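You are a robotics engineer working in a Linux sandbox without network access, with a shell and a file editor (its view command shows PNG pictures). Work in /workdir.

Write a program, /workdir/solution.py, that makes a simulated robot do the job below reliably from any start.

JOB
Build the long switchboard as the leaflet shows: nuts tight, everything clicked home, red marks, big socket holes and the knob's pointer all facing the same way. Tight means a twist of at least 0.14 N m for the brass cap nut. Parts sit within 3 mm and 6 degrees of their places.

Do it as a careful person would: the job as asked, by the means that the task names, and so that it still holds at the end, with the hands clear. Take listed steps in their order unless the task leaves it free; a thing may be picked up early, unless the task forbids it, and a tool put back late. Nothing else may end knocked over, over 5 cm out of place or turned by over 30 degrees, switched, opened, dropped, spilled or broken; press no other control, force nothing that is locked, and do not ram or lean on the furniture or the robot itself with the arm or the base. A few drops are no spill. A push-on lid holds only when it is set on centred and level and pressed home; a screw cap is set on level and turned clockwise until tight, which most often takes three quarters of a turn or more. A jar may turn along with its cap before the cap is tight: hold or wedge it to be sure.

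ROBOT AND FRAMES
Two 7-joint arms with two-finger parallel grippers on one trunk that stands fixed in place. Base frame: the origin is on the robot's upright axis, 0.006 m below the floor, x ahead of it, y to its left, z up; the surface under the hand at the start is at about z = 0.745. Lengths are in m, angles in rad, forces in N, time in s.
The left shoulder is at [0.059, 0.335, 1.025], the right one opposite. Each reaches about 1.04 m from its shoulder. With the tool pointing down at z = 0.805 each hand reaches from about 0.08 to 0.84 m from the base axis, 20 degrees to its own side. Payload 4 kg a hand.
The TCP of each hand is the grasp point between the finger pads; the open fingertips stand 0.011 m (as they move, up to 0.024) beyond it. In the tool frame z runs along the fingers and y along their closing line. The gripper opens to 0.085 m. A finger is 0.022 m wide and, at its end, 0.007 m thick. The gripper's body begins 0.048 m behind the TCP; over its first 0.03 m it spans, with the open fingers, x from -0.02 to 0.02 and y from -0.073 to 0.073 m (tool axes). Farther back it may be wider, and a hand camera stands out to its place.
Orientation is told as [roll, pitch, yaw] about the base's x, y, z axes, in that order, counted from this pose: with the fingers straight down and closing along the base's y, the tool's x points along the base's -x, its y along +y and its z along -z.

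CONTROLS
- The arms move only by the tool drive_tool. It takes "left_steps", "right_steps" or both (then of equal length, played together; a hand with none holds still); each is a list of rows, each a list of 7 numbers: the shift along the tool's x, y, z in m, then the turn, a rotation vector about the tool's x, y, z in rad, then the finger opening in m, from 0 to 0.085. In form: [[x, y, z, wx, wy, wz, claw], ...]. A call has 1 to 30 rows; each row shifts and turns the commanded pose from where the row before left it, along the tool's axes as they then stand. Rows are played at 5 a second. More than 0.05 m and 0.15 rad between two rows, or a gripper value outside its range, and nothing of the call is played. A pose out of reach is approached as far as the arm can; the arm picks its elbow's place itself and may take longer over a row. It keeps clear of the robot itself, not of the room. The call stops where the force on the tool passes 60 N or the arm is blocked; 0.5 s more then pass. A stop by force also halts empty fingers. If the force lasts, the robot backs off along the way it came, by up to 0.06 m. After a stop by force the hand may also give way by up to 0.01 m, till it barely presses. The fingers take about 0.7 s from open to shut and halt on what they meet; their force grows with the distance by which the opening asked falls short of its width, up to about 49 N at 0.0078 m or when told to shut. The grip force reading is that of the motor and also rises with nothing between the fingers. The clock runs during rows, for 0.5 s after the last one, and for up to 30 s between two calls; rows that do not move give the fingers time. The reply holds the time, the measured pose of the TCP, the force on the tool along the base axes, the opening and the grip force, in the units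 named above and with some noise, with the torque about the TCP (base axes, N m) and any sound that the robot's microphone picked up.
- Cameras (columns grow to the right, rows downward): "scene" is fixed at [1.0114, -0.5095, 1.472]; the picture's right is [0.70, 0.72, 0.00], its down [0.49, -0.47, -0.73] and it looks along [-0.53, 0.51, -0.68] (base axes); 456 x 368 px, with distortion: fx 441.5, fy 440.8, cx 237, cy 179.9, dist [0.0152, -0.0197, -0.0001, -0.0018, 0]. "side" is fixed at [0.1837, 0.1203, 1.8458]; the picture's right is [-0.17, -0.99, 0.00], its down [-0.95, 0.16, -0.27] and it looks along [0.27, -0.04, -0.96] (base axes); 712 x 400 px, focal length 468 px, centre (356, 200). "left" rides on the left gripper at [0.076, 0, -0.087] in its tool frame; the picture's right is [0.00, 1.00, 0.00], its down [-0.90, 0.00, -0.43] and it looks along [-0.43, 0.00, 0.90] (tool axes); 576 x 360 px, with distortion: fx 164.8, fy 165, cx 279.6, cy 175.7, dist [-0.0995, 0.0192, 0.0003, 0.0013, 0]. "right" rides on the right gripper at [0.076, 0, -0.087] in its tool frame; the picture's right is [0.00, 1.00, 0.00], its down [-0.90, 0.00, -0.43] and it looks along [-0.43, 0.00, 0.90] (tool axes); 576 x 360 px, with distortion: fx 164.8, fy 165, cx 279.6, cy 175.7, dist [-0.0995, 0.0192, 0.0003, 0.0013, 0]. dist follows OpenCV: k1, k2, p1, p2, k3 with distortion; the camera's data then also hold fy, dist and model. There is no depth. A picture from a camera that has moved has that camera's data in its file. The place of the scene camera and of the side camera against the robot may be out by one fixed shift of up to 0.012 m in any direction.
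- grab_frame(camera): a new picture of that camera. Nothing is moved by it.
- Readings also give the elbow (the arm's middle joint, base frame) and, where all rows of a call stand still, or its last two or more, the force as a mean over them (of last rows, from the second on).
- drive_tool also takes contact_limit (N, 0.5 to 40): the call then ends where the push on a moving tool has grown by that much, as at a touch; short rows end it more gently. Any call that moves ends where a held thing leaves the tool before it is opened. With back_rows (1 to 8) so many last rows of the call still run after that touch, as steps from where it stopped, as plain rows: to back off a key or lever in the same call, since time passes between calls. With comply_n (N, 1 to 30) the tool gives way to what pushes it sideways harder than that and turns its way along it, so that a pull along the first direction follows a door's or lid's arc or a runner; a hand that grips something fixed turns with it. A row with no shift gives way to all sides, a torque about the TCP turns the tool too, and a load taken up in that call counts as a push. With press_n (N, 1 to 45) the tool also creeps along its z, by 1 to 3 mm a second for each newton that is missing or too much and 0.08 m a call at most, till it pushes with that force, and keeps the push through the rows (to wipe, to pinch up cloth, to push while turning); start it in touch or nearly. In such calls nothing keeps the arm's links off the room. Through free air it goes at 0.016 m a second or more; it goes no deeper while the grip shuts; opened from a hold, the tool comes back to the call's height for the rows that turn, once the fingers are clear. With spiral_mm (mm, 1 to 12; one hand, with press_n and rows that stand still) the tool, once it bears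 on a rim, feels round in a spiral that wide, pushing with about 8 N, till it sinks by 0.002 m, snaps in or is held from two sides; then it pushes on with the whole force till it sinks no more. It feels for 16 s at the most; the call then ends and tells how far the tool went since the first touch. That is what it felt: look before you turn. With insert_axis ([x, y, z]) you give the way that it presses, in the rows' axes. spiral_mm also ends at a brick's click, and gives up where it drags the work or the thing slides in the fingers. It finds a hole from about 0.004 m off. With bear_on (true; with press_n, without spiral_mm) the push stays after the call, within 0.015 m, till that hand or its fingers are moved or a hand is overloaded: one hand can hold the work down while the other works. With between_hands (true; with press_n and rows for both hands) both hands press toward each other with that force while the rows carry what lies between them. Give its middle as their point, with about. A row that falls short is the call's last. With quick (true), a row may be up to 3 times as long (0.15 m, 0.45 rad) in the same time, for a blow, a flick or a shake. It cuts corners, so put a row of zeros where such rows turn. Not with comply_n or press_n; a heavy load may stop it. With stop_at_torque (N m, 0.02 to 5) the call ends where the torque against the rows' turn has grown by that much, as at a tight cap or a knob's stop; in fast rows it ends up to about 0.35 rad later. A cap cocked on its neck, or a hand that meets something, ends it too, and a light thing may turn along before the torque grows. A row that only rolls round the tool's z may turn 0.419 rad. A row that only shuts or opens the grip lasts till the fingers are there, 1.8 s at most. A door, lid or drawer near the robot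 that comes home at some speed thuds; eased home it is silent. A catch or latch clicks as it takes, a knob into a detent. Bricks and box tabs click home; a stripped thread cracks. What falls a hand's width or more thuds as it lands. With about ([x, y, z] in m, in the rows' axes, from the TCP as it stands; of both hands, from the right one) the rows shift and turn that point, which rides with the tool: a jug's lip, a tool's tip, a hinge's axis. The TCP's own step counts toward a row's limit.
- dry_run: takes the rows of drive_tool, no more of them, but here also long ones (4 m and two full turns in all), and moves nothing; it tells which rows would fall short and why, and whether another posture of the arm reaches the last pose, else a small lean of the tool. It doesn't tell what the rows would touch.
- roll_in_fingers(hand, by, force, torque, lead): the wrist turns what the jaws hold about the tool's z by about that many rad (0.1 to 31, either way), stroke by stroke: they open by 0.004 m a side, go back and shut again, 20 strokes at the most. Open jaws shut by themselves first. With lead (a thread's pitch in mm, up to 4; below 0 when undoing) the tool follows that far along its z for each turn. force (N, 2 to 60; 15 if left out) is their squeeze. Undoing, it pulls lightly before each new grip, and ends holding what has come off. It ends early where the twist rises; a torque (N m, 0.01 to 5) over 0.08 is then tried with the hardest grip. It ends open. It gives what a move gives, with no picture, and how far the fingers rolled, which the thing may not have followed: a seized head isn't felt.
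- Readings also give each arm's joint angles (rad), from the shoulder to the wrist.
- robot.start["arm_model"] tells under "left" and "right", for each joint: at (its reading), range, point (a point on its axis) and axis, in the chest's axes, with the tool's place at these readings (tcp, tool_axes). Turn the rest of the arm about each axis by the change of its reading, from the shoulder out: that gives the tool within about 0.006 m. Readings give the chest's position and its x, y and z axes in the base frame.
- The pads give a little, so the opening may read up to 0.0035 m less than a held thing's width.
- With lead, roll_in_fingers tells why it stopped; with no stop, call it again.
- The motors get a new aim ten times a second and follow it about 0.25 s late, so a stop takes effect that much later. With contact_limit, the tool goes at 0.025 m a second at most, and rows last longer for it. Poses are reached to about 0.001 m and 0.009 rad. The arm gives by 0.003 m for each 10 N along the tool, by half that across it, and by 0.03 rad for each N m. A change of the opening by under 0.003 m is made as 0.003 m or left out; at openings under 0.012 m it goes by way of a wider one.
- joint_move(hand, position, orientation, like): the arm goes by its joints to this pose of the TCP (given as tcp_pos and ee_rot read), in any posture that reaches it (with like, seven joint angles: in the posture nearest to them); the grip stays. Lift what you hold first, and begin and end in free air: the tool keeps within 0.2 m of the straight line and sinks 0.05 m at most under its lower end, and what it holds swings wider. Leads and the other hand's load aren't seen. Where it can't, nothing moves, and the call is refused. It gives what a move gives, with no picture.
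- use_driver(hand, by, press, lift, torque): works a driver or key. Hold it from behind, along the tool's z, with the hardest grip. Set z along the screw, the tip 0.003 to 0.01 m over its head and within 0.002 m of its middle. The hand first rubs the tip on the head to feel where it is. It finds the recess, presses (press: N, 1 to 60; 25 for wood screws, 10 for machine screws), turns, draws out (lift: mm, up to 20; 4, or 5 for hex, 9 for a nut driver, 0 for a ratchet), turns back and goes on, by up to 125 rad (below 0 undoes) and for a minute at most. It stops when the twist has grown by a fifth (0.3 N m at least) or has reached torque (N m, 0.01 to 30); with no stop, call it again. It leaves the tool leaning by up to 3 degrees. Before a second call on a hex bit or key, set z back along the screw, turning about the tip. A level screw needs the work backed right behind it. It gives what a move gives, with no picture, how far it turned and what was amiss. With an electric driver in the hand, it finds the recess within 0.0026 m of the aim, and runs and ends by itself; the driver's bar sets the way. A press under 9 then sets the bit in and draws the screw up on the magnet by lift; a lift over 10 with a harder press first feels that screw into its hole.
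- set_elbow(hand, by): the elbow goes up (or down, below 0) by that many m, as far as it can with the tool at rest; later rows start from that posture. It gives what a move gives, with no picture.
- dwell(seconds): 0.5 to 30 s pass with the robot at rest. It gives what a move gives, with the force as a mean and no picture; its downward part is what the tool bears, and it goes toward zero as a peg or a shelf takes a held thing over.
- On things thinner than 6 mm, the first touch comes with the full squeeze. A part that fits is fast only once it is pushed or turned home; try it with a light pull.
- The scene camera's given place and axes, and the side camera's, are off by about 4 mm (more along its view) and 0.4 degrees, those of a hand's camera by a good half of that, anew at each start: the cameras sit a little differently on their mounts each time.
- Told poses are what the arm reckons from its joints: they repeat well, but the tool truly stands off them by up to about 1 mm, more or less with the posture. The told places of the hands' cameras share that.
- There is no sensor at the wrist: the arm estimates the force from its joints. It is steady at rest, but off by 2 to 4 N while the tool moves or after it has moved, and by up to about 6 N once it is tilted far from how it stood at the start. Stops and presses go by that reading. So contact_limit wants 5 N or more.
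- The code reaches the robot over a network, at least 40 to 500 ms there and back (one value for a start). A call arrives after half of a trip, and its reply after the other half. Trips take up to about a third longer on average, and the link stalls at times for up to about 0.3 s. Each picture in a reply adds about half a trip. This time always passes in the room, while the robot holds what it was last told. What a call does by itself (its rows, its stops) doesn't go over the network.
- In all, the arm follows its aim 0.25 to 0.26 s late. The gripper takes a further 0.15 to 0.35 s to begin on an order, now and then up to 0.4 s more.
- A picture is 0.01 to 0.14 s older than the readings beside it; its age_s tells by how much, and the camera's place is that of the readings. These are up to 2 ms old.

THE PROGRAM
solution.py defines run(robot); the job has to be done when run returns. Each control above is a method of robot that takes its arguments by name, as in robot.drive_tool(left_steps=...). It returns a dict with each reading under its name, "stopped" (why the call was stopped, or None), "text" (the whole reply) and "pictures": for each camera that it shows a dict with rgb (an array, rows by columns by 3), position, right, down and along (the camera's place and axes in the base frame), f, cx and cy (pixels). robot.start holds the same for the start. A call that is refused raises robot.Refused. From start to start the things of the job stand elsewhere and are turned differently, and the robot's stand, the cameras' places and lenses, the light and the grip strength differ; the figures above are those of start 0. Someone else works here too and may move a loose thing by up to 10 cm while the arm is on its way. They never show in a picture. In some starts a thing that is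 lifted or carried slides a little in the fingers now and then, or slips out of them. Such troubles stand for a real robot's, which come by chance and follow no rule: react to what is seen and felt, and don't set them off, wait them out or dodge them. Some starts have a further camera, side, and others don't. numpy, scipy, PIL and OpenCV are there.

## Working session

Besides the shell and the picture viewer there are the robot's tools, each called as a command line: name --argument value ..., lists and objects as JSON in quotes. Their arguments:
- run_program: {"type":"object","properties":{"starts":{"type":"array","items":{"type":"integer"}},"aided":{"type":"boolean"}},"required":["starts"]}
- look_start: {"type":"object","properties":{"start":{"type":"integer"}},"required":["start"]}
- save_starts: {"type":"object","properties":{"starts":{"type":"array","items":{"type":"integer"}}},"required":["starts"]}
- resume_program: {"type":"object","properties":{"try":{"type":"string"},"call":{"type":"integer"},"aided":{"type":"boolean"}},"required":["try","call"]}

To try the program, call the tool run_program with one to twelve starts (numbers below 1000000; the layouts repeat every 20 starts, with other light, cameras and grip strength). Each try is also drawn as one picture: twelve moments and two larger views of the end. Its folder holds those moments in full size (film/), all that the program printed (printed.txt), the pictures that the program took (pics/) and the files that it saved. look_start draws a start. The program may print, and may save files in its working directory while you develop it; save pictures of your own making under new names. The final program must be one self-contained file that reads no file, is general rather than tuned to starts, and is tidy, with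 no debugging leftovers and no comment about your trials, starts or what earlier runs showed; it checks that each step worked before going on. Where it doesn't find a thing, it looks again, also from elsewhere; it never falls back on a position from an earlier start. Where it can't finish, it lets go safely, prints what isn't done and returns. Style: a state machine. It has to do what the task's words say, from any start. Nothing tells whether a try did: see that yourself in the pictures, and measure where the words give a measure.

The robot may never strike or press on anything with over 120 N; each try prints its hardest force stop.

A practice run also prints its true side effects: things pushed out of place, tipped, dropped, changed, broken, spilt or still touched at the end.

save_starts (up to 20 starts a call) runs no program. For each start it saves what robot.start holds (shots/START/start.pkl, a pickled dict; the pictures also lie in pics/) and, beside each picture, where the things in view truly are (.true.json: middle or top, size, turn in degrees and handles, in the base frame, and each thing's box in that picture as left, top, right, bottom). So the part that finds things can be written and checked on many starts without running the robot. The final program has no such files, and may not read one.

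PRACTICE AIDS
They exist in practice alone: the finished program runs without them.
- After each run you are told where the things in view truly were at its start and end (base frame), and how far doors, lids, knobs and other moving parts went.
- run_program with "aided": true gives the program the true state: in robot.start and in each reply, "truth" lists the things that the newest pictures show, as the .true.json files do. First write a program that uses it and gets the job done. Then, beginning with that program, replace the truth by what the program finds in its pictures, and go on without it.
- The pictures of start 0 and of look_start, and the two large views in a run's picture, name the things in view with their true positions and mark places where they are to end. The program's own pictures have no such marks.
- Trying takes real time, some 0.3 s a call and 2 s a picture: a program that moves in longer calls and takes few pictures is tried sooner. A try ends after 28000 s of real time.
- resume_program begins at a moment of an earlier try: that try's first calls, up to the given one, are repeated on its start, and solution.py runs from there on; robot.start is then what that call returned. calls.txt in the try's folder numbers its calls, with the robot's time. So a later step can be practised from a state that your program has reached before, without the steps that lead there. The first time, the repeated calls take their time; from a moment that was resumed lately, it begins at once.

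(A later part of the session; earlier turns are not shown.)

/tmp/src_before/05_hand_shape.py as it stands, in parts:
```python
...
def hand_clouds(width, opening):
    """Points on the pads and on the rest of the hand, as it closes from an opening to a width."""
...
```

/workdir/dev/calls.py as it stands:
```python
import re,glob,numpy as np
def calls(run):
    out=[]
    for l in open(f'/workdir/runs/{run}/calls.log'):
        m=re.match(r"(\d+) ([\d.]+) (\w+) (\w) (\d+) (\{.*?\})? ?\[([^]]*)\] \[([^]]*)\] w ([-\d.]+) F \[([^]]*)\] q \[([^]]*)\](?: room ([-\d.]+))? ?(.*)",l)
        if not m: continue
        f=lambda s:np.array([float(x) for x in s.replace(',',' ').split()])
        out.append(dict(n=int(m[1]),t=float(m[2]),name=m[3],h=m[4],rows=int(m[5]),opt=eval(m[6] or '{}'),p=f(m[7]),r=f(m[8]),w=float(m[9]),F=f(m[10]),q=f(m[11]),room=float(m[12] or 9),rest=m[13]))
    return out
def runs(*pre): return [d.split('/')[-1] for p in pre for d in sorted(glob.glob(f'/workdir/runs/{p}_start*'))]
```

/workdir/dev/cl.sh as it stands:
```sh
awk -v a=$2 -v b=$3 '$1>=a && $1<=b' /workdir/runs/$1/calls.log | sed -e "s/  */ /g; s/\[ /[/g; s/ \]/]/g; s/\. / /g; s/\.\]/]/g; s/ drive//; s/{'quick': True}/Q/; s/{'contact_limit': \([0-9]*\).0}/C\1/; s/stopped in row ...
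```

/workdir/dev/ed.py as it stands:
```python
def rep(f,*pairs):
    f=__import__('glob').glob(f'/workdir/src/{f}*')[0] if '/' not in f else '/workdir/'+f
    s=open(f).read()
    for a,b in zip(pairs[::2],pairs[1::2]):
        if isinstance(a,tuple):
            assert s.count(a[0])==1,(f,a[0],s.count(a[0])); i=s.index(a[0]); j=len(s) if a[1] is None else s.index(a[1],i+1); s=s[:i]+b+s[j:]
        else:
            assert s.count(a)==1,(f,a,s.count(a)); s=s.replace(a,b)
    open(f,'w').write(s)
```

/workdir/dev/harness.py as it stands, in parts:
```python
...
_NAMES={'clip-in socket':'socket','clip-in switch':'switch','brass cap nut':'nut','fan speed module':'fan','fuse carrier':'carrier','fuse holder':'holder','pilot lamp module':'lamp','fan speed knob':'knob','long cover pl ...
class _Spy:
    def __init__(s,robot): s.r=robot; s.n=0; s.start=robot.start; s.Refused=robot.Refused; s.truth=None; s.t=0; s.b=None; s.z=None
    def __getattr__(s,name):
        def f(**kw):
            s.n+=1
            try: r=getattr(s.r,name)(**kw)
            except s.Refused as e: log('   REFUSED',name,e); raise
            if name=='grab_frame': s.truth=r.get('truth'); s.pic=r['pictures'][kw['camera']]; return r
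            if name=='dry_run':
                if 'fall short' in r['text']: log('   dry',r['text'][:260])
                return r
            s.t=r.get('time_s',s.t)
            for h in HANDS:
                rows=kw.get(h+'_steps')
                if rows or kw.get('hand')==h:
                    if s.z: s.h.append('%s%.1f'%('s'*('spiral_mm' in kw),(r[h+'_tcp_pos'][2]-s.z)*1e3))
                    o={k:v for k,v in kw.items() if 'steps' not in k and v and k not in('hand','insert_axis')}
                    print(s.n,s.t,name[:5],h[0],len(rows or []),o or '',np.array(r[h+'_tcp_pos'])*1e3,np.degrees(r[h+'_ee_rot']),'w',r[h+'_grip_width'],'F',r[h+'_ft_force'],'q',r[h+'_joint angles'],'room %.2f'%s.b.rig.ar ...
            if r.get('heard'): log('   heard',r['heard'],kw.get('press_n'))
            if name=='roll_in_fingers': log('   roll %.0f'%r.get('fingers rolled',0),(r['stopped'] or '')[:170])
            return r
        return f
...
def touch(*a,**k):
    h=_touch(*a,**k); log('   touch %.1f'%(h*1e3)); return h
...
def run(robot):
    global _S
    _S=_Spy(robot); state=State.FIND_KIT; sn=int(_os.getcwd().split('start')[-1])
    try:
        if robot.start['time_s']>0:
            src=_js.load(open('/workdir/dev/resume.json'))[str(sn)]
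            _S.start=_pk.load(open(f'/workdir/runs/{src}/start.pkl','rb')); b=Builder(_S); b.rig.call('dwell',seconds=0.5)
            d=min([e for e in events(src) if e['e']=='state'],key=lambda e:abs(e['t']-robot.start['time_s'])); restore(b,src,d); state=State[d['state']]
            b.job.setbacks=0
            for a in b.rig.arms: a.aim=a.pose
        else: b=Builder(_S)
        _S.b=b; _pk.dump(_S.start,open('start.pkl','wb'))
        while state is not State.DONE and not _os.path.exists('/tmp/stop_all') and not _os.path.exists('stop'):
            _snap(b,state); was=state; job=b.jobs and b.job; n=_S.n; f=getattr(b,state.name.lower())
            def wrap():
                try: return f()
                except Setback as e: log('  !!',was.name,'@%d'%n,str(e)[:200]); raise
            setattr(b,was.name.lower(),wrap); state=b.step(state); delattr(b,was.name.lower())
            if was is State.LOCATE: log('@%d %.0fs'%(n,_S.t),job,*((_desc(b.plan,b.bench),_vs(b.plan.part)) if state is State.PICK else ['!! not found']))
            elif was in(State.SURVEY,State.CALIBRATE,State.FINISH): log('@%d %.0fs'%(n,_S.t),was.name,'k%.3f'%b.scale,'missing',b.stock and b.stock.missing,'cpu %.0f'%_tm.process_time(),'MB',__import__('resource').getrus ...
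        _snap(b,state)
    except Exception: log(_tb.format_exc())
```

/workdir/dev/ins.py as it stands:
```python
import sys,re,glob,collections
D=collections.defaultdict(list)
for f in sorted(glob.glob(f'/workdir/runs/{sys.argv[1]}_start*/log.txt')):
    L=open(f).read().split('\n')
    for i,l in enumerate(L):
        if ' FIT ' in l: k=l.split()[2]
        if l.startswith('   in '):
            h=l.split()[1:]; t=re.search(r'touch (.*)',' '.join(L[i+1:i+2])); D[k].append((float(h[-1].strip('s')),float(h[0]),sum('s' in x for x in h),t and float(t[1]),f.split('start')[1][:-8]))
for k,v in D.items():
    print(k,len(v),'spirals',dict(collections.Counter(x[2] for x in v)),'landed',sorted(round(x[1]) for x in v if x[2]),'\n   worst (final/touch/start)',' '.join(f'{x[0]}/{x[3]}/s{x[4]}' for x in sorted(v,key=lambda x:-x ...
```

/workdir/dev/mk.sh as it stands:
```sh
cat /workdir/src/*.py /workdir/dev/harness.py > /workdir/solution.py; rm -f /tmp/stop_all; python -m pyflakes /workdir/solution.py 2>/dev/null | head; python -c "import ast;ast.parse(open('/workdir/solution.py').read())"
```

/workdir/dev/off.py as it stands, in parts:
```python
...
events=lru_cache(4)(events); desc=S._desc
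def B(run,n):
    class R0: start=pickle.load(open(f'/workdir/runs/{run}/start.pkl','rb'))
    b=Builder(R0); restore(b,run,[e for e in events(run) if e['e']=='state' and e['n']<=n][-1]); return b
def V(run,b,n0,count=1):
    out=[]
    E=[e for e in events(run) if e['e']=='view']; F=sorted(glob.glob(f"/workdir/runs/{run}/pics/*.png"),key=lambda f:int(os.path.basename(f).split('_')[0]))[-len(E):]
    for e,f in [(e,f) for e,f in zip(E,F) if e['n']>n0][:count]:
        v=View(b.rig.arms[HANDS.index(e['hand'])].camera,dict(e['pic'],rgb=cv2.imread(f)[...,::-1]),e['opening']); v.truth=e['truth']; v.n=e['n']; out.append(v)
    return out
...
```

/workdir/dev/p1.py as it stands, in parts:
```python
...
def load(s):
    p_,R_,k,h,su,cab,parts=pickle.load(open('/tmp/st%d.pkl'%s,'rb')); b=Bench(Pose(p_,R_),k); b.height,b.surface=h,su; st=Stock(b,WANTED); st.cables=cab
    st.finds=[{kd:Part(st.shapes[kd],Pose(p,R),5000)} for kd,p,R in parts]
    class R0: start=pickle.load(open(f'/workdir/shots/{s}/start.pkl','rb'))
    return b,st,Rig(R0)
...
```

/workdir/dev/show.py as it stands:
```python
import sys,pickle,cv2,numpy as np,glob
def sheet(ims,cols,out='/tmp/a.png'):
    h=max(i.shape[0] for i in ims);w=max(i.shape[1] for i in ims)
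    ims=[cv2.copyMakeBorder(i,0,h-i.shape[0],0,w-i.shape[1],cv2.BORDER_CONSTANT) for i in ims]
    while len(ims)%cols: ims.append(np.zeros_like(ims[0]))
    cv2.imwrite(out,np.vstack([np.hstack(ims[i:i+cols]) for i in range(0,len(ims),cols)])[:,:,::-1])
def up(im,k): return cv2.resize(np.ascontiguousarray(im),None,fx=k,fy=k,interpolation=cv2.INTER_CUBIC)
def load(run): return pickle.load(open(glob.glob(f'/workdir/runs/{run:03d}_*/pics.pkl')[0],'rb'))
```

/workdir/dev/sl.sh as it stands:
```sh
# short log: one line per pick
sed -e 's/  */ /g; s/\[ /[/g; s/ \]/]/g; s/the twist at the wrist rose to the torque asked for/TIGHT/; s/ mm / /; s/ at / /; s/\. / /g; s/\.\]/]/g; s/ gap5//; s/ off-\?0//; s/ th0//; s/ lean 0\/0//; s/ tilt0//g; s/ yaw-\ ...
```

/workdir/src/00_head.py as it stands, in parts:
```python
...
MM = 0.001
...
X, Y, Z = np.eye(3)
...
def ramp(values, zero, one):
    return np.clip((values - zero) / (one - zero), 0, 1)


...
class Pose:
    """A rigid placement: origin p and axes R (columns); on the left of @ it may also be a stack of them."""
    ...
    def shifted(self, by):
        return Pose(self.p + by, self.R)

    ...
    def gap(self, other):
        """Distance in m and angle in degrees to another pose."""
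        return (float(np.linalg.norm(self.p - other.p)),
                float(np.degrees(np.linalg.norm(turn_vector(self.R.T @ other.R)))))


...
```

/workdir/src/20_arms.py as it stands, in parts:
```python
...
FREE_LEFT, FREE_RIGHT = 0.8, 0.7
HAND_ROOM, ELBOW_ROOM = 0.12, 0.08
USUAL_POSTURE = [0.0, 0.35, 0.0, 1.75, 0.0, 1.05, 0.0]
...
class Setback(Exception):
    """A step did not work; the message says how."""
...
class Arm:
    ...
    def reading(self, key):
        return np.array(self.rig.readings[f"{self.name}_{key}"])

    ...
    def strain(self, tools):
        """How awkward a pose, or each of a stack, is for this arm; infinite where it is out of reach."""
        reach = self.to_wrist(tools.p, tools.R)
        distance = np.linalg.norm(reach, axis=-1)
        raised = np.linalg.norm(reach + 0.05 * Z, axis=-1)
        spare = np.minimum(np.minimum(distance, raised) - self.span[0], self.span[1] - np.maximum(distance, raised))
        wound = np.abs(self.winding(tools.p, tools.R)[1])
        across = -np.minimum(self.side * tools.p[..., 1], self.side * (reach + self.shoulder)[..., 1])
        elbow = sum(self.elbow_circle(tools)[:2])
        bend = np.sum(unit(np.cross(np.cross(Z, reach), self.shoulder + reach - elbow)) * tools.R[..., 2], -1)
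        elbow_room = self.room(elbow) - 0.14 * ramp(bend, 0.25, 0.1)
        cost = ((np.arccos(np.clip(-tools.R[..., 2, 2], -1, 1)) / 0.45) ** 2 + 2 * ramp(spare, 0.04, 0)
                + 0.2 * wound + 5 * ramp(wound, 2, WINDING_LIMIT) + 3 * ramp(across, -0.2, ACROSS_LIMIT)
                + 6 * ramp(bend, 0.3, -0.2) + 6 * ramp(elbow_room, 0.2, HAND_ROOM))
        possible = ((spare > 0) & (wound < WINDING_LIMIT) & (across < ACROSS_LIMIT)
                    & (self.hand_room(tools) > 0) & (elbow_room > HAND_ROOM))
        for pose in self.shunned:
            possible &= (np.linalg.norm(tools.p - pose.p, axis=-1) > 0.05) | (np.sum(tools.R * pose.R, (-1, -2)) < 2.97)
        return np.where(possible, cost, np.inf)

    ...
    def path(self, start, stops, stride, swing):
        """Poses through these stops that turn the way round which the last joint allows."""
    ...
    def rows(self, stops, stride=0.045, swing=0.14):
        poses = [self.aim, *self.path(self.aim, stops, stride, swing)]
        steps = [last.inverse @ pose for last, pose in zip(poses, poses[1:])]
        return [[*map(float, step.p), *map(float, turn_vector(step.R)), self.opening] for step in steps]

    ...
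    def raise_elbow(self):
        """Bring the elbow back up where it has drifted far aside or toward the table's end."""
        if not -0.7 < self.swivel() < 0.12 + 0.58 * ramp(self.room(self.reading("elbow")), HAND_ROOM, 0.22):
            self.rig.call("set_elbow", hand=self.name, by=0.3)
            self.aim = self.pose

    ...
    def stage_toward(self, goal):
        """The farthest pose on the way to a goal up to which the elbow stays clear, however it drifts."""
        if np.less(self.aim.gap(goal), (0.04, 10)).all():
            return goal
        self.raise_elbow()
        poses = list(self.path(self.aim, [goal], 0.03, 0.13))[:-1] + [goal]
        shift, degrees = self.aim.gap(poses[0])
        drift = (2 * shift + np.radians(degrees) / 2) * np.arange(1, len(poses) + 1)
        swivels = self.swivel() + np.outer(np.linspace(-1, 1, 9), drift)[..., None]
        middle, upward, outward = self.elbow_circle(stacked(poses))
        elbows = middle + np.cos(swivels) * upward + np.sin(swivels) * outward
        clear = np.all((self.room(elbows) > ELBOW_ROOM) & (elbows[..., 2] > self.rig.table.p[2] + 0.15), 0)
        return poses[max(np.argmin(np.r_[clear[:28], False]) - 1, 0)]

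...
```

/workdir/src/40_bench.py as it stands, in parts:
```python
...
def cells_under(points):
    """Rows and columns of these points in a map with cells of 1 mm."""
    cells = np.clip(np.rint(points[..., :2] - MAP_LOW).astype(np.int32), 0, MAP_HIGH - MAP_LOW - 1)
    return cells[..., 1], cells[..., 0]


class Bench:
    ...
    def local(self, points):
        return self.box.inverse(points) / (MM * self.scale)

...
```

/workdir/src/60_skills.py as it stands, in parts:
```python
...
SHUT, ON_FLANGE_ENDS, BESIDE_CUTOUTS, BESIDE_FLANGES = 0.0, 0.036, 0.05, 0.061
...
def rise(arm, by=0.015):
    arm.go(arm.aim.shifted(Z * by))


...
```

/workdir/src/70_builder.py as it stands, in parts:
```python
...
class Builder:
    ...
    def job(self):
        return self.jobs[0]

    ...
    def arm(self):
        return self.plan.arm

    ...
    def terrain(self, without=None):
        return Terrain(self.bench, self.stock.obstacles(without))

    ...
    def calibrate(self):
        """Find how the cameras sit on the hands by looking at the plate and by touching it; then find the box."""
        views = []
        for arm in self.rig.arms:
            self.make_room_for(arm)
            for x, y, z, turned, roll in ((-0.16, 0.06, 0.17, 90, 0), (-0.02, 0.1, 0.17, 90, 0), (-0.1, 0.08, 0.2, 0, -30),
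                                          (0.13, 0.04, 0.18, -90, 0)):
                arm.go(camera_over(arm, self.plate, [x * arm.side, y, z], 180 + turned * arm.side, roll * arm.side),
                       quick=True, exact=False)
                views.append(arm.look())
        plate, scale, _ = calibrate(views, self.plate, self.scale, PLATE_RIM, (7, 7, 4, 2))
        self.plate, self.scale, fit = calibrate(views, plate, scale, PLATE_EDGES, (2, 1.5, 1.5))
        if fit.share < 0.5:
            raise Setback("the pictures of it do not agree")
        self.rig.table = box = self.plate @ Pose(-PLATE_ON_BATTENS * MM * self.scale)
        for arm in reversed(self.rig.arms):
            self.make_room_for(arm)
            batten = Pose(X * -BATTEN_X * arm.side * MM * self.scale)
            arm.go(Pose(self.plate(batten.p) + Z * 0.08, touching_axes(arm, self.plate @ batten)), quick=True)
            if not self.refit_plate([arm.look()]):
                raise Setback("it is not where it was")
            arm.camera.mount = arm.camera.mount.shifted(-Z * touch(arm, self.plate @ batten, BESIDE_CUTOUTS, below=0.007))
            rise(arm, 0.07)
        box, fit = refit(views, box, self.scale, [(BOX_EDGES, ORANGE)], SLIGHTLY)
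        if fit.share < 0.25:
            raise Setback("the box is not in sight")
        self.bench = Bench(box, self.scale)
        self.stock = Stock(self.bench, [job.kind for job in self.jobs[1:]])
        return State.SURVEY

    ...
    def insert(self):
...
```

```bash
cd /workdir && sh dev/cl.sh 025_start43 309 312; sh dev/cl.sh 025_start43 326 342;  sh dev/sl.sh 025_start43 | sed -n '9,11p' | cut -c1-300;  sh dev/cl.sh 025_start49 399 404; sh dev/sl.sh 025_start49 | grep -A1 '^@385' | cut -c1-300; sh dev/sl.sh 025_start48 | grep -B1 -A3 '^@521' | cut -c1-200;
```

```text
309 852.3 r 2 Q [607.8 -336.2 805.7] [25.1 0.3 102.3] w 0.0624 F [-2.0, -2.3, 1.3] room 0.36 
310 854.4 r 10 C6 [604.3 -337.2 797.1] [25.1 0.3 102.4] w 0.0624 F [1.1, -0.4, -0.3] room 0.36 TOUCH
311 856.2 r 4 [604.3 -337.2 797] [25.1 0.3 102.4] w 0.0624 F [0.9, -0.2, -0.3] room 0.36 
312 857.6 r 2 [614 -335.1 819.3] [25.1 0.3 102.4] w 0.0624 F [1.5, 1.1, 0.9] room 0.36 
326 883.6 r 10 C6 [596.1 -339.7 779.4] [-25 -0.3 -77.5] w 0.0624 F [0.9, -0.8, 1.8] room 0.26 
327 885.0 r 2 [597.1 -338.9 781.9] [-25 -0.3 -77.5] w 0.0624 F [-1.4, -1.4, 1.5] room 0.26 
328 887.7 r 3 [597.1 -338.9 781.8] [-24.9 -0.3 -77.5] w 0.0523 F [-1.6, -1.2, 1.6] room 0.26 
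329 889.6 r 4 C10 [597.4 -339.5 796.7] [-24.9 -0.3 -77.5] w 0.0523 F [1.2, -1.0, -0.6] room 0.26 
330 891.3 r 3 [597.5 -338.9 860.4] [-24.9 -0.3 -77.5] w 0.0523 F [-1.6, -0.1, 2.7] room 0.26 
331 896.5 r 21 [449.1 -93 860.4] [5.1 -4.1 142.2] w 0.0523 F [0.2, -0.1, -0.3] room 0.44 
332 899.3 r 9 [393.9 -3.8 860.2] [-0.1 0.1 91.4] w 0.0523 F [0.2, -1.7, 1.3] room 0.51 
333 900.8 r 2 [394.2 -3.9 860.2] [-0.1 0 91.4] w 0.0523 F [0.6, -1.6, 1.2] room 0.51 
335 903.1 r 4 [500.7 -0.6 859.3] [0.3 -0.1 91.6] w 0.0408 F [-0.2, 0.9, 0.2] room 0.52 the held thing left the tool; the commanded pose is now the measured one
336 904.9 r 4 [500.5 -0.6 859.3] [0.1 -0.2 91.6] w 0.0 F [-1.0, 0.2, 1.1] room 0.52 
337 907.3 r 3 [500.5 -0.6 859.3] [0.1 -0.2 91.6] w 0.0624 F [-1.2, 0.0, 1.2] room 0.52 
338 908.8 r 2 [499.9 -0.9 884.6] [0.1 -0.2 91.7] w 0.0624 F [-0.4, 2.4, 1.5] room 0.52 
339 910.9 r 3 [499.9 -1 884.2] [0.1 -0.2 91.6] w 0.0852 F [-0.4, 2.4, 1.5] room 0.52 
340 915.5 r 15 Q [510.5 -122.2 883.5] [0.1 0.3 -65.1] w 0.0852 F [-1.2, -0.1, 1.4] room 0.27 
341 918.1 set_e r 0 {'by': 0.3} [510.6 -122 883.9] [0.1 0.2 -65.2] w 0.0852 F [0.6, 0.1, 0.6] room 0.37 
342 919.8 r 3 Q [511.2 -134.7 884.3] [-0.3 -0.2 -43] w 0.0852 F [0.4, -0.8, 1.2] room 0.35 
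@256 778s socket -34 [231 0 -30] sc2709 r FIT c3 w52 d4 <[0.5 -0.2 -0.5]>|hold <[0.1 0.8 -1.4]>|in 2.2|touch 1.0|snap 35
@293 844s socket +56 [418 83 -38] t25 sc2570 r FIT c3 w52 d4 lean 25/0 <[-0.4 -0.3 -0.9] yaw-1 tilt26>|!! PICK @305 the fingers met something on their way in
@312 871s socket +56 [418 83 -38] t25 sc2612 r FIT c4 w52 d4 lean 25/0 <[-0.5 -0.4 -0.5] yaw-1 tilt26>|!! INSERT @334 it slipped out of the fingers
399 914.9 l 2 Q [431.7 553.1 807.1] [0.2 0.3 -128.6] w 0.0607 F [-1.5, 3.6, 1.2] room 0.48 
400 915.8 l 2 Q [430.7 553.1 795.9] [0.1 0.2 -128.2] w 0.0607 F [1.7, 1.3, 2.6] room 0.48 
401 918.3 l 10 C6 [430 553.4 774] [0.1 0.1 -128.2] w 0.0607 F [0.1, 1.5, 1.6] room 0.47 TOUCH
402 919.7 l 4 [430.4 553.2 774.2] [0.1 0.1 -128.2] w 0.0607 F [-1.2, 2.8, 2.0] room 0.47 
403 920.7 l 2 [432.1 552.5 800] [-0.2 -0.1 -128.3] w 0.0607 F [-1.3, 0.4, 0.5] room 0.48 
404 921.8 l 2 [431.4 552.7 805.6] [-0.3 -0.2 -128.2] w 0.0607 F [-0.8, 2.9, -0.7] room 0.48 
@385 911s switch +0 [-442 -8 -43] sc1563 l FIT c7 w55 gap2 d4 <[1.2 -0.9 -1.1]>|!! PICK @396 the fingers met something on their way in
@403 932s switch +0 [-442 -7 -43] sc1572 l FIT c12 w55 gap2 d2 th15 lean 15/15 <[1.5 -1 -1.2] yaw-1>|hold <[1.6 1.2 -2]>|in 2.7|touch 0.7|snap 25
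@494 1087s switch +22 [-236 60 -30] sc1555 l set c19 w21 d4 th8 lean 7/7 -> [-60 -95] <[-0.5 -0.2 -1.7]>
@521 1124s switch +22 [-59 -93 -29] t40 sc640 l set c25 w53 d4 th38 lean 6/6 -> [-63 -94] t40 <[60.9 -22.5 3.2] yaw-169 tilt70>|!! PICK @534 the fingers closed to 0 instead of 53 mm
@545 1152s switch +22 !! not found
@556 1166s switch +22 [-459 -194 -45] t70 sc1234 l set c27 w53 d4 th30 lean 40/30 -> [-0 -125] <[-1.5 -0.6 0.1] yaw0 tilt70>
@582 1205s switch +22 [1 -126 -30] sc1395 l FIT c8 w53 d4 th15 lean 15/15 <[-0.1 0.3 -1.6]>|hold <[-0.5 0.1 -2.7]>|in 6.1 s6.0 6.2|touch 3.5|snap 25
```

```bash
cd /workdir && cat > /tmp/a.py <<'E'
import sys; sys.path.insert(0,'/workdir/dev')
from off import *
run='025_start43'
b=B(run,305); vs=V(run,b,293,3); g=b.plan.grasp
T=b.plan.pick; T=Pose([.6043,-.3372,.7971],T.R); te=b.terrain(b.plan.part)
for i,c in enumerate(hand_clouds(g.width,g.opening)):
    P=b.bench.local(T(c)); 
    for bs in (0,10):
        h=P[:,2]-te.widened[bs][cells_under(P)]; k=h.argmin(); print(i,bs,h[k],P[k],c[k]*1e3)
H=np.clip((te.widened[0]+60)*1.5,0,255).astype(np.uint8); im=np.dstack([H]*3)
P=b.bench.local(T(hand_clouds(g.width,g.opening)[1])); im[cells_under(P)]=(255,0,0)
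im=im[::-1,700:][:360,:576]
print([t for t in vs[0].truth if 'leaf' in t['name'] or 'plug' in t['name']])
cv2.imwrite('/tmp/a.png',np.vstack([np.hstack([vs[0].rgb,vs[1].rgb]),np.hstack([vs[2].rgb,im])])[...,::-1])
E
python /tmp/a.py
```

```text
0 0 18.697029188179563 [402.4 124.6 -38.8] [ -7.  -38.1  20.8]
0 10 18.697029188179563 [402.4 124.6 -38.8] [ -7.  -38.1  20.8]
1 0 50.38822248945317 [381.7 165.4  -7.1] [-19.  -63.1 -24.2]
1 10 50.38822248945317 [381.7 165.4  -7.1] [-19.  -63.1 -24.2]
[{'name': 'switchboard leaflet', 'centre': [0.741, -0.019, 0.88], 'size': [0.425, 0.195, 0.269], 'yaw': -76.0, 'tilt': 0, 'foot_top_z': [0.745, 1.014]}]
```

View /tmp/a.png

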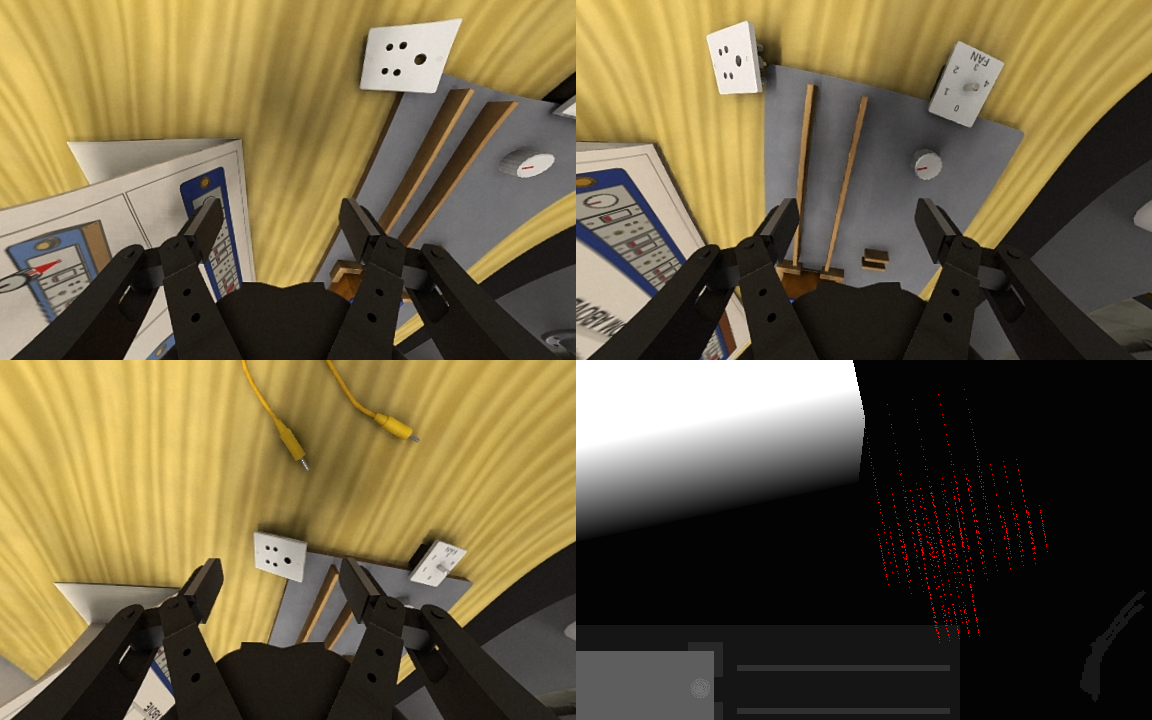

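```bash
cd /workdir && for d in runs/02[35]_*; do head -2 $d/log.txt | tr -d '\n' | sed 's/ *touch//g'; echo -n ';'; done; echo; for d in runs/025_*; do sh dev/sl.sh $(basename $d) | grep ' nut .*roll' | sed 's/.*|hold/hold/; s/|roll//g; s/|touch//g' | tr '\n' ' '; echo; done; python dev/ins.py 025 | cut -c1-330
```

```text
 -0.2 -0.6; 1.5 0.5; 0.8 -0.6; 0.8 -0.1; -0.0 0.3; -0.3 -0.2; 0.6 0.3; 0.6 0.6; -0.1 -0.1; 0.4 -0.7; 0.4 0.4; 0.1 -0.8; 0.0 0.1; 1.2 0.7; 0.8 0.5; -1.0 -1.5; 0.4 0.5; 0.6 0.5; 0.5 -0.3; 0.3 0.1; 0.6 0.2; 0.2 0.3; 0.8 1.0; 0.1 0.8;
hold <[-0.8 0.2 1.3] yaw-88>|in 6.2 s5.8 5.0 17  18  7 TIGHT -0.3 0.3 hold <[-0.4 0.5 0.3] yaw-102>|in 4.6 s3.9 3.9 15  18  10 TIGHT -1.1 -0.8 
hold <[0.6 0.3 0] yaw-48>|in 3.4 2.9 17  14 TIGHT -0.7 -0.4 hold <[0.1 1.1 -0.1] yaw96>|in 4.3 3.7 15  16 TIGHT -0.0 0.3 
hold <[-1.2 -0.5 0.3] yaw-126>|in 5.1 s4.6 3.9 17  18  2 TIGHT -0.3 0.2 hold <[-0.1 0.3 0.9] yaw114>|in 5.2 s5.4 3.7 15  18  4 TIGHT -0.7 -0.0 
hold <[-0.2 1.8 1.4] yaw-123 tilt1>|in 9.7 s2.7 3.7 17  15 TIGHT -0.6 -0.0 hold <[-0.6 0.1 0.9] yaw113>|in 6.2 s6.1 4.5 15  18 TIGHT 0.5 1.0 
hold <[-1.1 -0.1 0.8] yaw-40>|in 5.2 s4.7 4.1 17  16  5 TIGHT -0.6 -0.4 hold <[-0.5 0.1 0.2] yaw141>|in 9.7 s3.9 3.5 14  16  8 TIGHT -1.4 -0.5 
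hold <[0.3 -0.3 0.2] yaw-50 tilt1>|in 5.3 s5.0 4.6 17  18  6 TIGHT -0.6 -0.1 hold <[-1.7 1.2 0.1] yaw-67>|in 11.2 s5.6 5.0 15  18  9 TIGHT -0.0 0.4 
hold <[-1.2 0.6 -0.5] yaw60>|in 8.5 s4.6 4.2 17  16  6 TIGHT -0.5 -0.2 hold <[-0.8 -0 0.1] yaw-162>|in 5.1 s5.3 4.0 14  18  7 TIGHT -0.5 -0.2 
hold <[-0.9 -0.6 -0.1] yaw-77>|in 12.8 s4.3 4.4 3.9 17  18  4 TIGHT -0.7 -0.3 hold <[-0.5 -1 0.9] yaw162 tilt1>|in 9.3 s3.8 2.4 17  18  5 TIGHT -2.4 -1.7 
hold <[-0.5 -0.6 0.4] yaw105>|in 4.5 3.4 17  15 TIGHT -0.3 -0.1 hold <[-1.1 0.5 0.3] yaw-42>|in 9.9 s3.9 3.5 15  17 TIGHT -0.6 -0.2 
hold <[0.2 -0.5 -0.3] yaw-123 tilt1>|in 11.6 s5.0 4.9 17  18 TIGHT 0.3 0.8 hold <[-0.7 -0.7 0.7] yaw7>|in 10.9 s4.7 3.9 15  18  3 TIGHT -0.7 -0.1 
hold <[-0.8 -0.3 0.4] yaw141 tilt1>|in 5.3 s5.2 4.7 17  18  6 TIGHT -0.3 -0.0 hold <[-0.3 0.2 -0.2] yaw-103>|in 4.8 s4.0 4.8 4.1 16  16  9 TIGHT -1.1 -0.4 
hold <[-0.5 -0.2 0.4] yaw-108>|in 11.2 s5.3 4.3 17  18  2 TIGHT -0.5 0.2 hold <[-0.8 -0.6 0.2] yaw170 tilt1>|in 4.4 3.7 16  16  5 TIGHT -0.9 -0.5 
plate 12 spirals {0: 12} landed [] 
   worst (final/touch/start) 1.7/None/s49 1.5/None/s59 1.4/None/s45 1.3/None/s43 1.0/None/s48 1.0/None/s50 0.9/None/s57
nut 24 spirals {1: 20, 0: 4} landed [5, 5, 5, 5, 5, 5, 5, 5, 6, 6, 8, 9, 10, 10, 10, 11, 11, 11, 12, 13] 
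   worst (final/touch/start) 6.1/4.5/s47 5.8/5.0/s41 5.6/5.0/s49 5.4/3.7/s45 5.3/4.0/s50 5.3/4.3/s59 5.2/4.7/s57
socket 24 spirals {0: 19, 1: 5} landed [5, 14, 14, 14, 14] 
   worst (final/touch/start) 5.3/2.5/s50 4.2/2.0/s48 3.5/1.6/s48 3.2/0.8/s54 3.1/1.1/s50 2.8/1.7/s47 2.8/1.7/s57
switch 60 spirals {0: 32, 1: 27, 2: 1} landed [5, 5, 5, 5, 5, 5, 5, 5, 6, 6, 6, 6, 7, 12, 13, 13, 14, 14, 14, 15, 15, 15, 15, 16, 16, 17, 17, 17] 
   worst (final/touch/start) 6.4/4.8/s48 6.2/3.5/s48 6.2/3.6/s50 6.1/3.3/s48 5.7/3.5/s50 5.7/1.0/s57 5.6/4.0/s53
holder 12 spirals {1: 8, 0: 4} landed [5, 5, 16, 17, 17, 18, 18, 18] 
   worst (final/touch/start) 7.0/3.8/s45 6.3/4.0/s50 5.7/3.5/s55 5.2/2.9/s59 5.1/4.2/s53 4.8/3.7/s41 4.7/3.7/s48
lamp 12 spirals {1: 12} landed [6, 6, 6, 6, 10, 17, 17, 17, 17, 18, 18, 18] 
   worst (final/touch/start) 10.2/1.8/s47 7.8/3.0/s54 7.0/4.6/s50 6.4/1.9/s49 6.0/4.0/s43 5.6/4.1/s45 5.3/4.1/s55
fan 12 spirals {1: 12} landed [5, 6, 15, 16, 17, 17, 18, 18, 18, 19, 20, 22] 
   worst (final/touch/start) 7.6/5.9/s48 7.5/3.9/s41 6.3/5.2/s47 6.2/5.0/s55 5.8/3.2/s59 5.6/3.8/s45 5.2/4.2/s49
knob 12 spirals {0: 8, 1: 4} landed [9, 11, 12, 14] 
   worst (final/touch/start) 3.2/2.5/s47 2.2/2.8/s59 1.8/1.5/s48 1.3/1.2/s43 1.3/2.3/s55 1.3/1.4/s57 1.2/1.3/s45
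carrier 12 spirals {0: 9, 1: 3} landed [12, 16, 18] 
   worst (final/touch/start) 5.4/5.7/s47 3.4/1.8/s45 3.0/4.6/s55 2.1/3.0/s59 2.0/2.1/s57 1.8/2.3/s43 1.7/1.5/s54
```

```bash
cd /workdir && grep -B1 -h 'slipped out' runs/02[0235]_*/log.txt | cut -c1-70; grep -A1 -h 'slipped out' runs/02[0235]_*/log.txt | grep '^@' | cut -c1-40; cat > /tmp/a.py <<'E'
import sys; sys.path.insert(0,'/workdir/dev')
from off import *
from calls import runs
for run in runs('025'):
    E=events(run); n=[e['n'] for e in E if e['e']=='state' and e['jobs'] and e['jobs'][0]['kind']=='socket'][0]; b=B(run,n); Y={1:[],-1:[]}
    for e in E:
        if e['e']=='view' and e['n']>n:
            for t in e['truth'] or []:
                if 'nut' in t['name']:
                    y=Y[int(np.sign(b.bench.local(np.array(t['centre']))[0]))]
                    if not y or y[-1]!=t['yaw']: y.append(int(t['yaw']))
    print(run,Y)
E
python /tmp/a.py
```

```text
@247 671s socket at -34 mm [417.  83. -37.] t25 sc2621 r FIT c3 w52 ga
  !! ALIGN @266 it slipped out of the fingers
--
@185 532s nut at -163 mm [359. -98. -35.] t90 sc342 r set c24 w19 gap5
  !! SET_DOWN @205 it slipped out of the fingers
--
@206 624s socket at -34 mm [363. -71. -32.] t0 sc2719 r FIT c2 w52 gap
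  !! ALIGN @227 it slipped out of the fingers
--
  !! ALIGN @710 a pose was out of reach
  !! SET_DOWN @716 it slipped out of the fingers
--
@208 652s socket at -34 mm [231.  -1. -30.] t0 sc2698 r FIT c5 w55 gap
  !! INSERT @230 it slipped out of the fingers
--
@312 871s socket at +56 mm [418.  83. -38.] t25 sc2612 r FIT c4 w52 ga
  !! INSERT @334 it slipped out of the fingers
@272 711s socket at -34 mm !! not found
@210 571s nut at -163 mm [353. -85. -35.
@233 657s socket at -34 mm [ -59. -103. 
@721 1323s lamp at -112 mm !! not found
@234 682s socket at -34 mm [-30.  -7.  1
@338 930s socket at +56 mm [ 49. -21.  1
025_start41 {1: [161, 162], -1: [22, 23]}
025_start43 {1: [-100, -99], -1: [123]}
025_start45 {1: [-18], -1: [100]}
025_start47 {1: [74], -1: [20, 21]}
025_start48 {1: [8, 9, 8, 9, 8], -1: [-162, -161]}
025_start49 {1: [-137], -1: [-92]}
025_start50 {1: [-123, -122, -123, -122], -1: [97, 98]}
025_start53 {1: [-41, -40, -41, -40], -1: [124]}
025_start54 {1: [-133, -132, -133, -132, -133, -132], -1: [134, 135]}
025_start55 {1: [82, 83], -1: [160]}
025_start57 {1: [-156], -1: [28, 29, 28, 29, 28, 29]}
025_start59 {1: [120], -1: [48]}
```

```bash
cd /workdir && cat > /tmp/e.py <<'E'
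import sys; sys.path.insert(0,'/workdir/dev')
from ed import rep
rep('20',"HAND_ROOM, ELBOW_ROOM = 0.12, 0.08","HAND_ROOM, ELBOW_ROOM = 0.12, 0.11",
"""        if np.less(self.aim.gap(goal), (0.04, 10)).all():
            return goal
        self.raise_elbow()
""","""        self.raise_elbow()
        if np.less(self.aim.gap(goal), (0.04, 10)).all():
            return goal
""","6 * ramp(elbow_room, 0.2, HAND_ROOM)","6 * ramp(elbow_room, 0.2, ELBOW_ROOM)","(elbow_room > HAND_ROOM)","(elbow_room > ELBOW_ROOM)",
"""self.reading("elbow")), HAND_ROOM, 0.22)""","""self.reading("elbow")), ELBOW_ROOM, 0.25)""")
rep('70',"""            arm.camera.mount = arm.camera.mount.shifted(-Z * touch(arm, self.plate @ batten, BESIDE_CUTOUTS, below=0.007))
            rise(arm, 0.07)
""","""            height = touch(arm, self.plate @ batten, BESIDE_CUTOUTS, below=0.007)
            rise(arm, 0.07)
            if abs(height) > 4 * MM:
                raise Setback("touch and sight do not agree")
            arm.camera.mount = arm.camera.mount.shifted(-Z * height)
""")
rep('dev/harness.py',"""            s.n+=1
            try: r=getattr(s.r,name)(**kw)
""","""            s.n+=1
            drop=name=='drive_tool' and _fault(s,kw)
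            try:
                r=getattr(s.r,name)(**kw)
                if drop: r['stopped']='the held thing left the tool (injected)'
""","class _Spy:","""import sys as _sy, random as _rn
_CFG=_js.load(open('/workdir/dev/cfg.json')); _drops=[]
def _fault(s,kw):
    f=_sy._getframe(); names=[]
    while f: names.append(f.f_code.co_name); f=f.f_back
    if 'carry' not in names: return False
    b=s.b; key=b.arm.name+'_steps'; rows=kw[key]
    if len(rows)<4 and b.job.kind!='plate' or _drops.count(b.job)>=1 or _rn.random()>=_CFG['drop'].get(b.job.kind,_CFG['drop'].get('any',0)): return False
    _drops.append(b.job); k=_rn.randrange(1,len(rows)); kw[key]=rows[:k]+[[0.0]*6+[min(b.arm.width+0.008,.085)]]*4+[[0.0]*7]*2
    return True
class _Spy:""",
"and not _os.path.exists('stop'):","and not _os.path.exists('stop') and not (b.jobs and b.job.kind==_CFG.get('until')):",
"        _S.b=b; _pk.dump","        _rn.seed(sn); b.jobs=[j for j in b.jobs if j.kind not in _CFG.get('skip',[])]; _S.b=b; _pk.dump")
E
python /tmp/e.py; echo '{"drop":{}}' > dev/cfg.json;  python dev/mock.py 023_start36 0.01 | tail -2; echo '{"drop":{"plate":0.35},"until":"nut"}' > dev/cfg.json; sh dev/mk.sh; sh dev/cl.sh 025_start41 84 96
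```

```text
The switchboard is built.
robot s 795.4000000000025 calls 602 cpu 14.756968229
84 163.6 l 2 Q [439.6 41 802.8] [0 0.2 95.1] w 0.0851 F [2.2, 0.6, 0.7] room 0.61 
85 166.8 l 11 C6 [439 40.7 772.3] [0 0.2 95.1] w 0.0851 F [1.0, -1.8, 0.8] room 0.62 
86 168.2 l 2 [439.5 40.6 776.5] [0 0.2 95.1] w 0.0851 F [1.0, -0.6, 0.1] room 0.62 
87 170.4 l 3 [439.4 40.6 776.4] [0 0.2 95.1] w 0.0736 F [0.4, -0.6, -0.3] room 0.62 
88 172.2 l 4 C10 [439.8 41.2 791.7] [0 0.2 95.1] w 0.0736 F [0.3, -0.1, 0.6] room 0.61 
89 173.8 l 3 [439 40.6 845.6] [0 0.2 95.1] w 0.0736 F [2.2, -1.7, 0.8] room 0.59 
90 175.1 l 2 [440.6 41 846] [0 0.2 95.1] w 0.0736 F [1.1, -0.9, -1.1] room 0.59 
91 176.6 l 2 [440.6 41 846] [0 0.2 95.1] w 0.0736 F [1.4, -0.6, -1.0] room 0.59 
93 179.3 l 4 [545.2 50.9 845.6] [-0.4 -0.2 95.1] w 0.0736 F [0.7, 0.1, 0.2] room 0.59 
94 180.7 l 2 [544.8 50.7 828.2] [-0.3 -0.2 95.1] w 0.0736 F [0.3, -1.1, 1.0] room 0.60 
95 183.1 l 7 C6 [544.7 50.7 807.1] [0.1 0.1 95.1] w 0.0736 F [0.4, 0.5, -1.0] room 0.60 
96 185.0 l 3 [544.6 50.7 807.2] [0.1 0.1 95.1] w 0.0838 F [0.2, 0.6, -0.5] room 0.60 
```

```bash
cd /workdir && cat > /tmp/e.py <<'E'
import sys; sys.path.insert(0,'/workdir/dev')
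from ed import rep
rep('dev/harness.py',"len(rows)<4 and b.job.kind!='plate' or","len(rows)<4 or","kw[key]=rows[:k]+","u=_rn.random(); kw[key]=rows[:k-1]+[[x*u for x in rows[k-1][:6]]+[0.0]]+")
E
python /tmp/e.py; echo '{"drop":{"plate":1},"until":"nut"}' > dev/cfg.json; sh dev/mk.sh; python -c "
import random
for s in range(0,20):
    random.seed(s); random.random(); k=random.randrange(1,4); print(s,round((k-1+random.random())/3,2),end='; ')"
```

```text
0 0.35; 1 0.09; 2 0.03; 3 0.71; 4 0.24; 5 0.79; 6 0.16; 7 0.13; 8 0.38; 9 0.42; 10 0.49; 11 0.95; 12 0.84; 13 0.97; 14 0.92; 15 0.17; 16 0.43; 17 0.65; 18 0.82; 19 0.71; 
```

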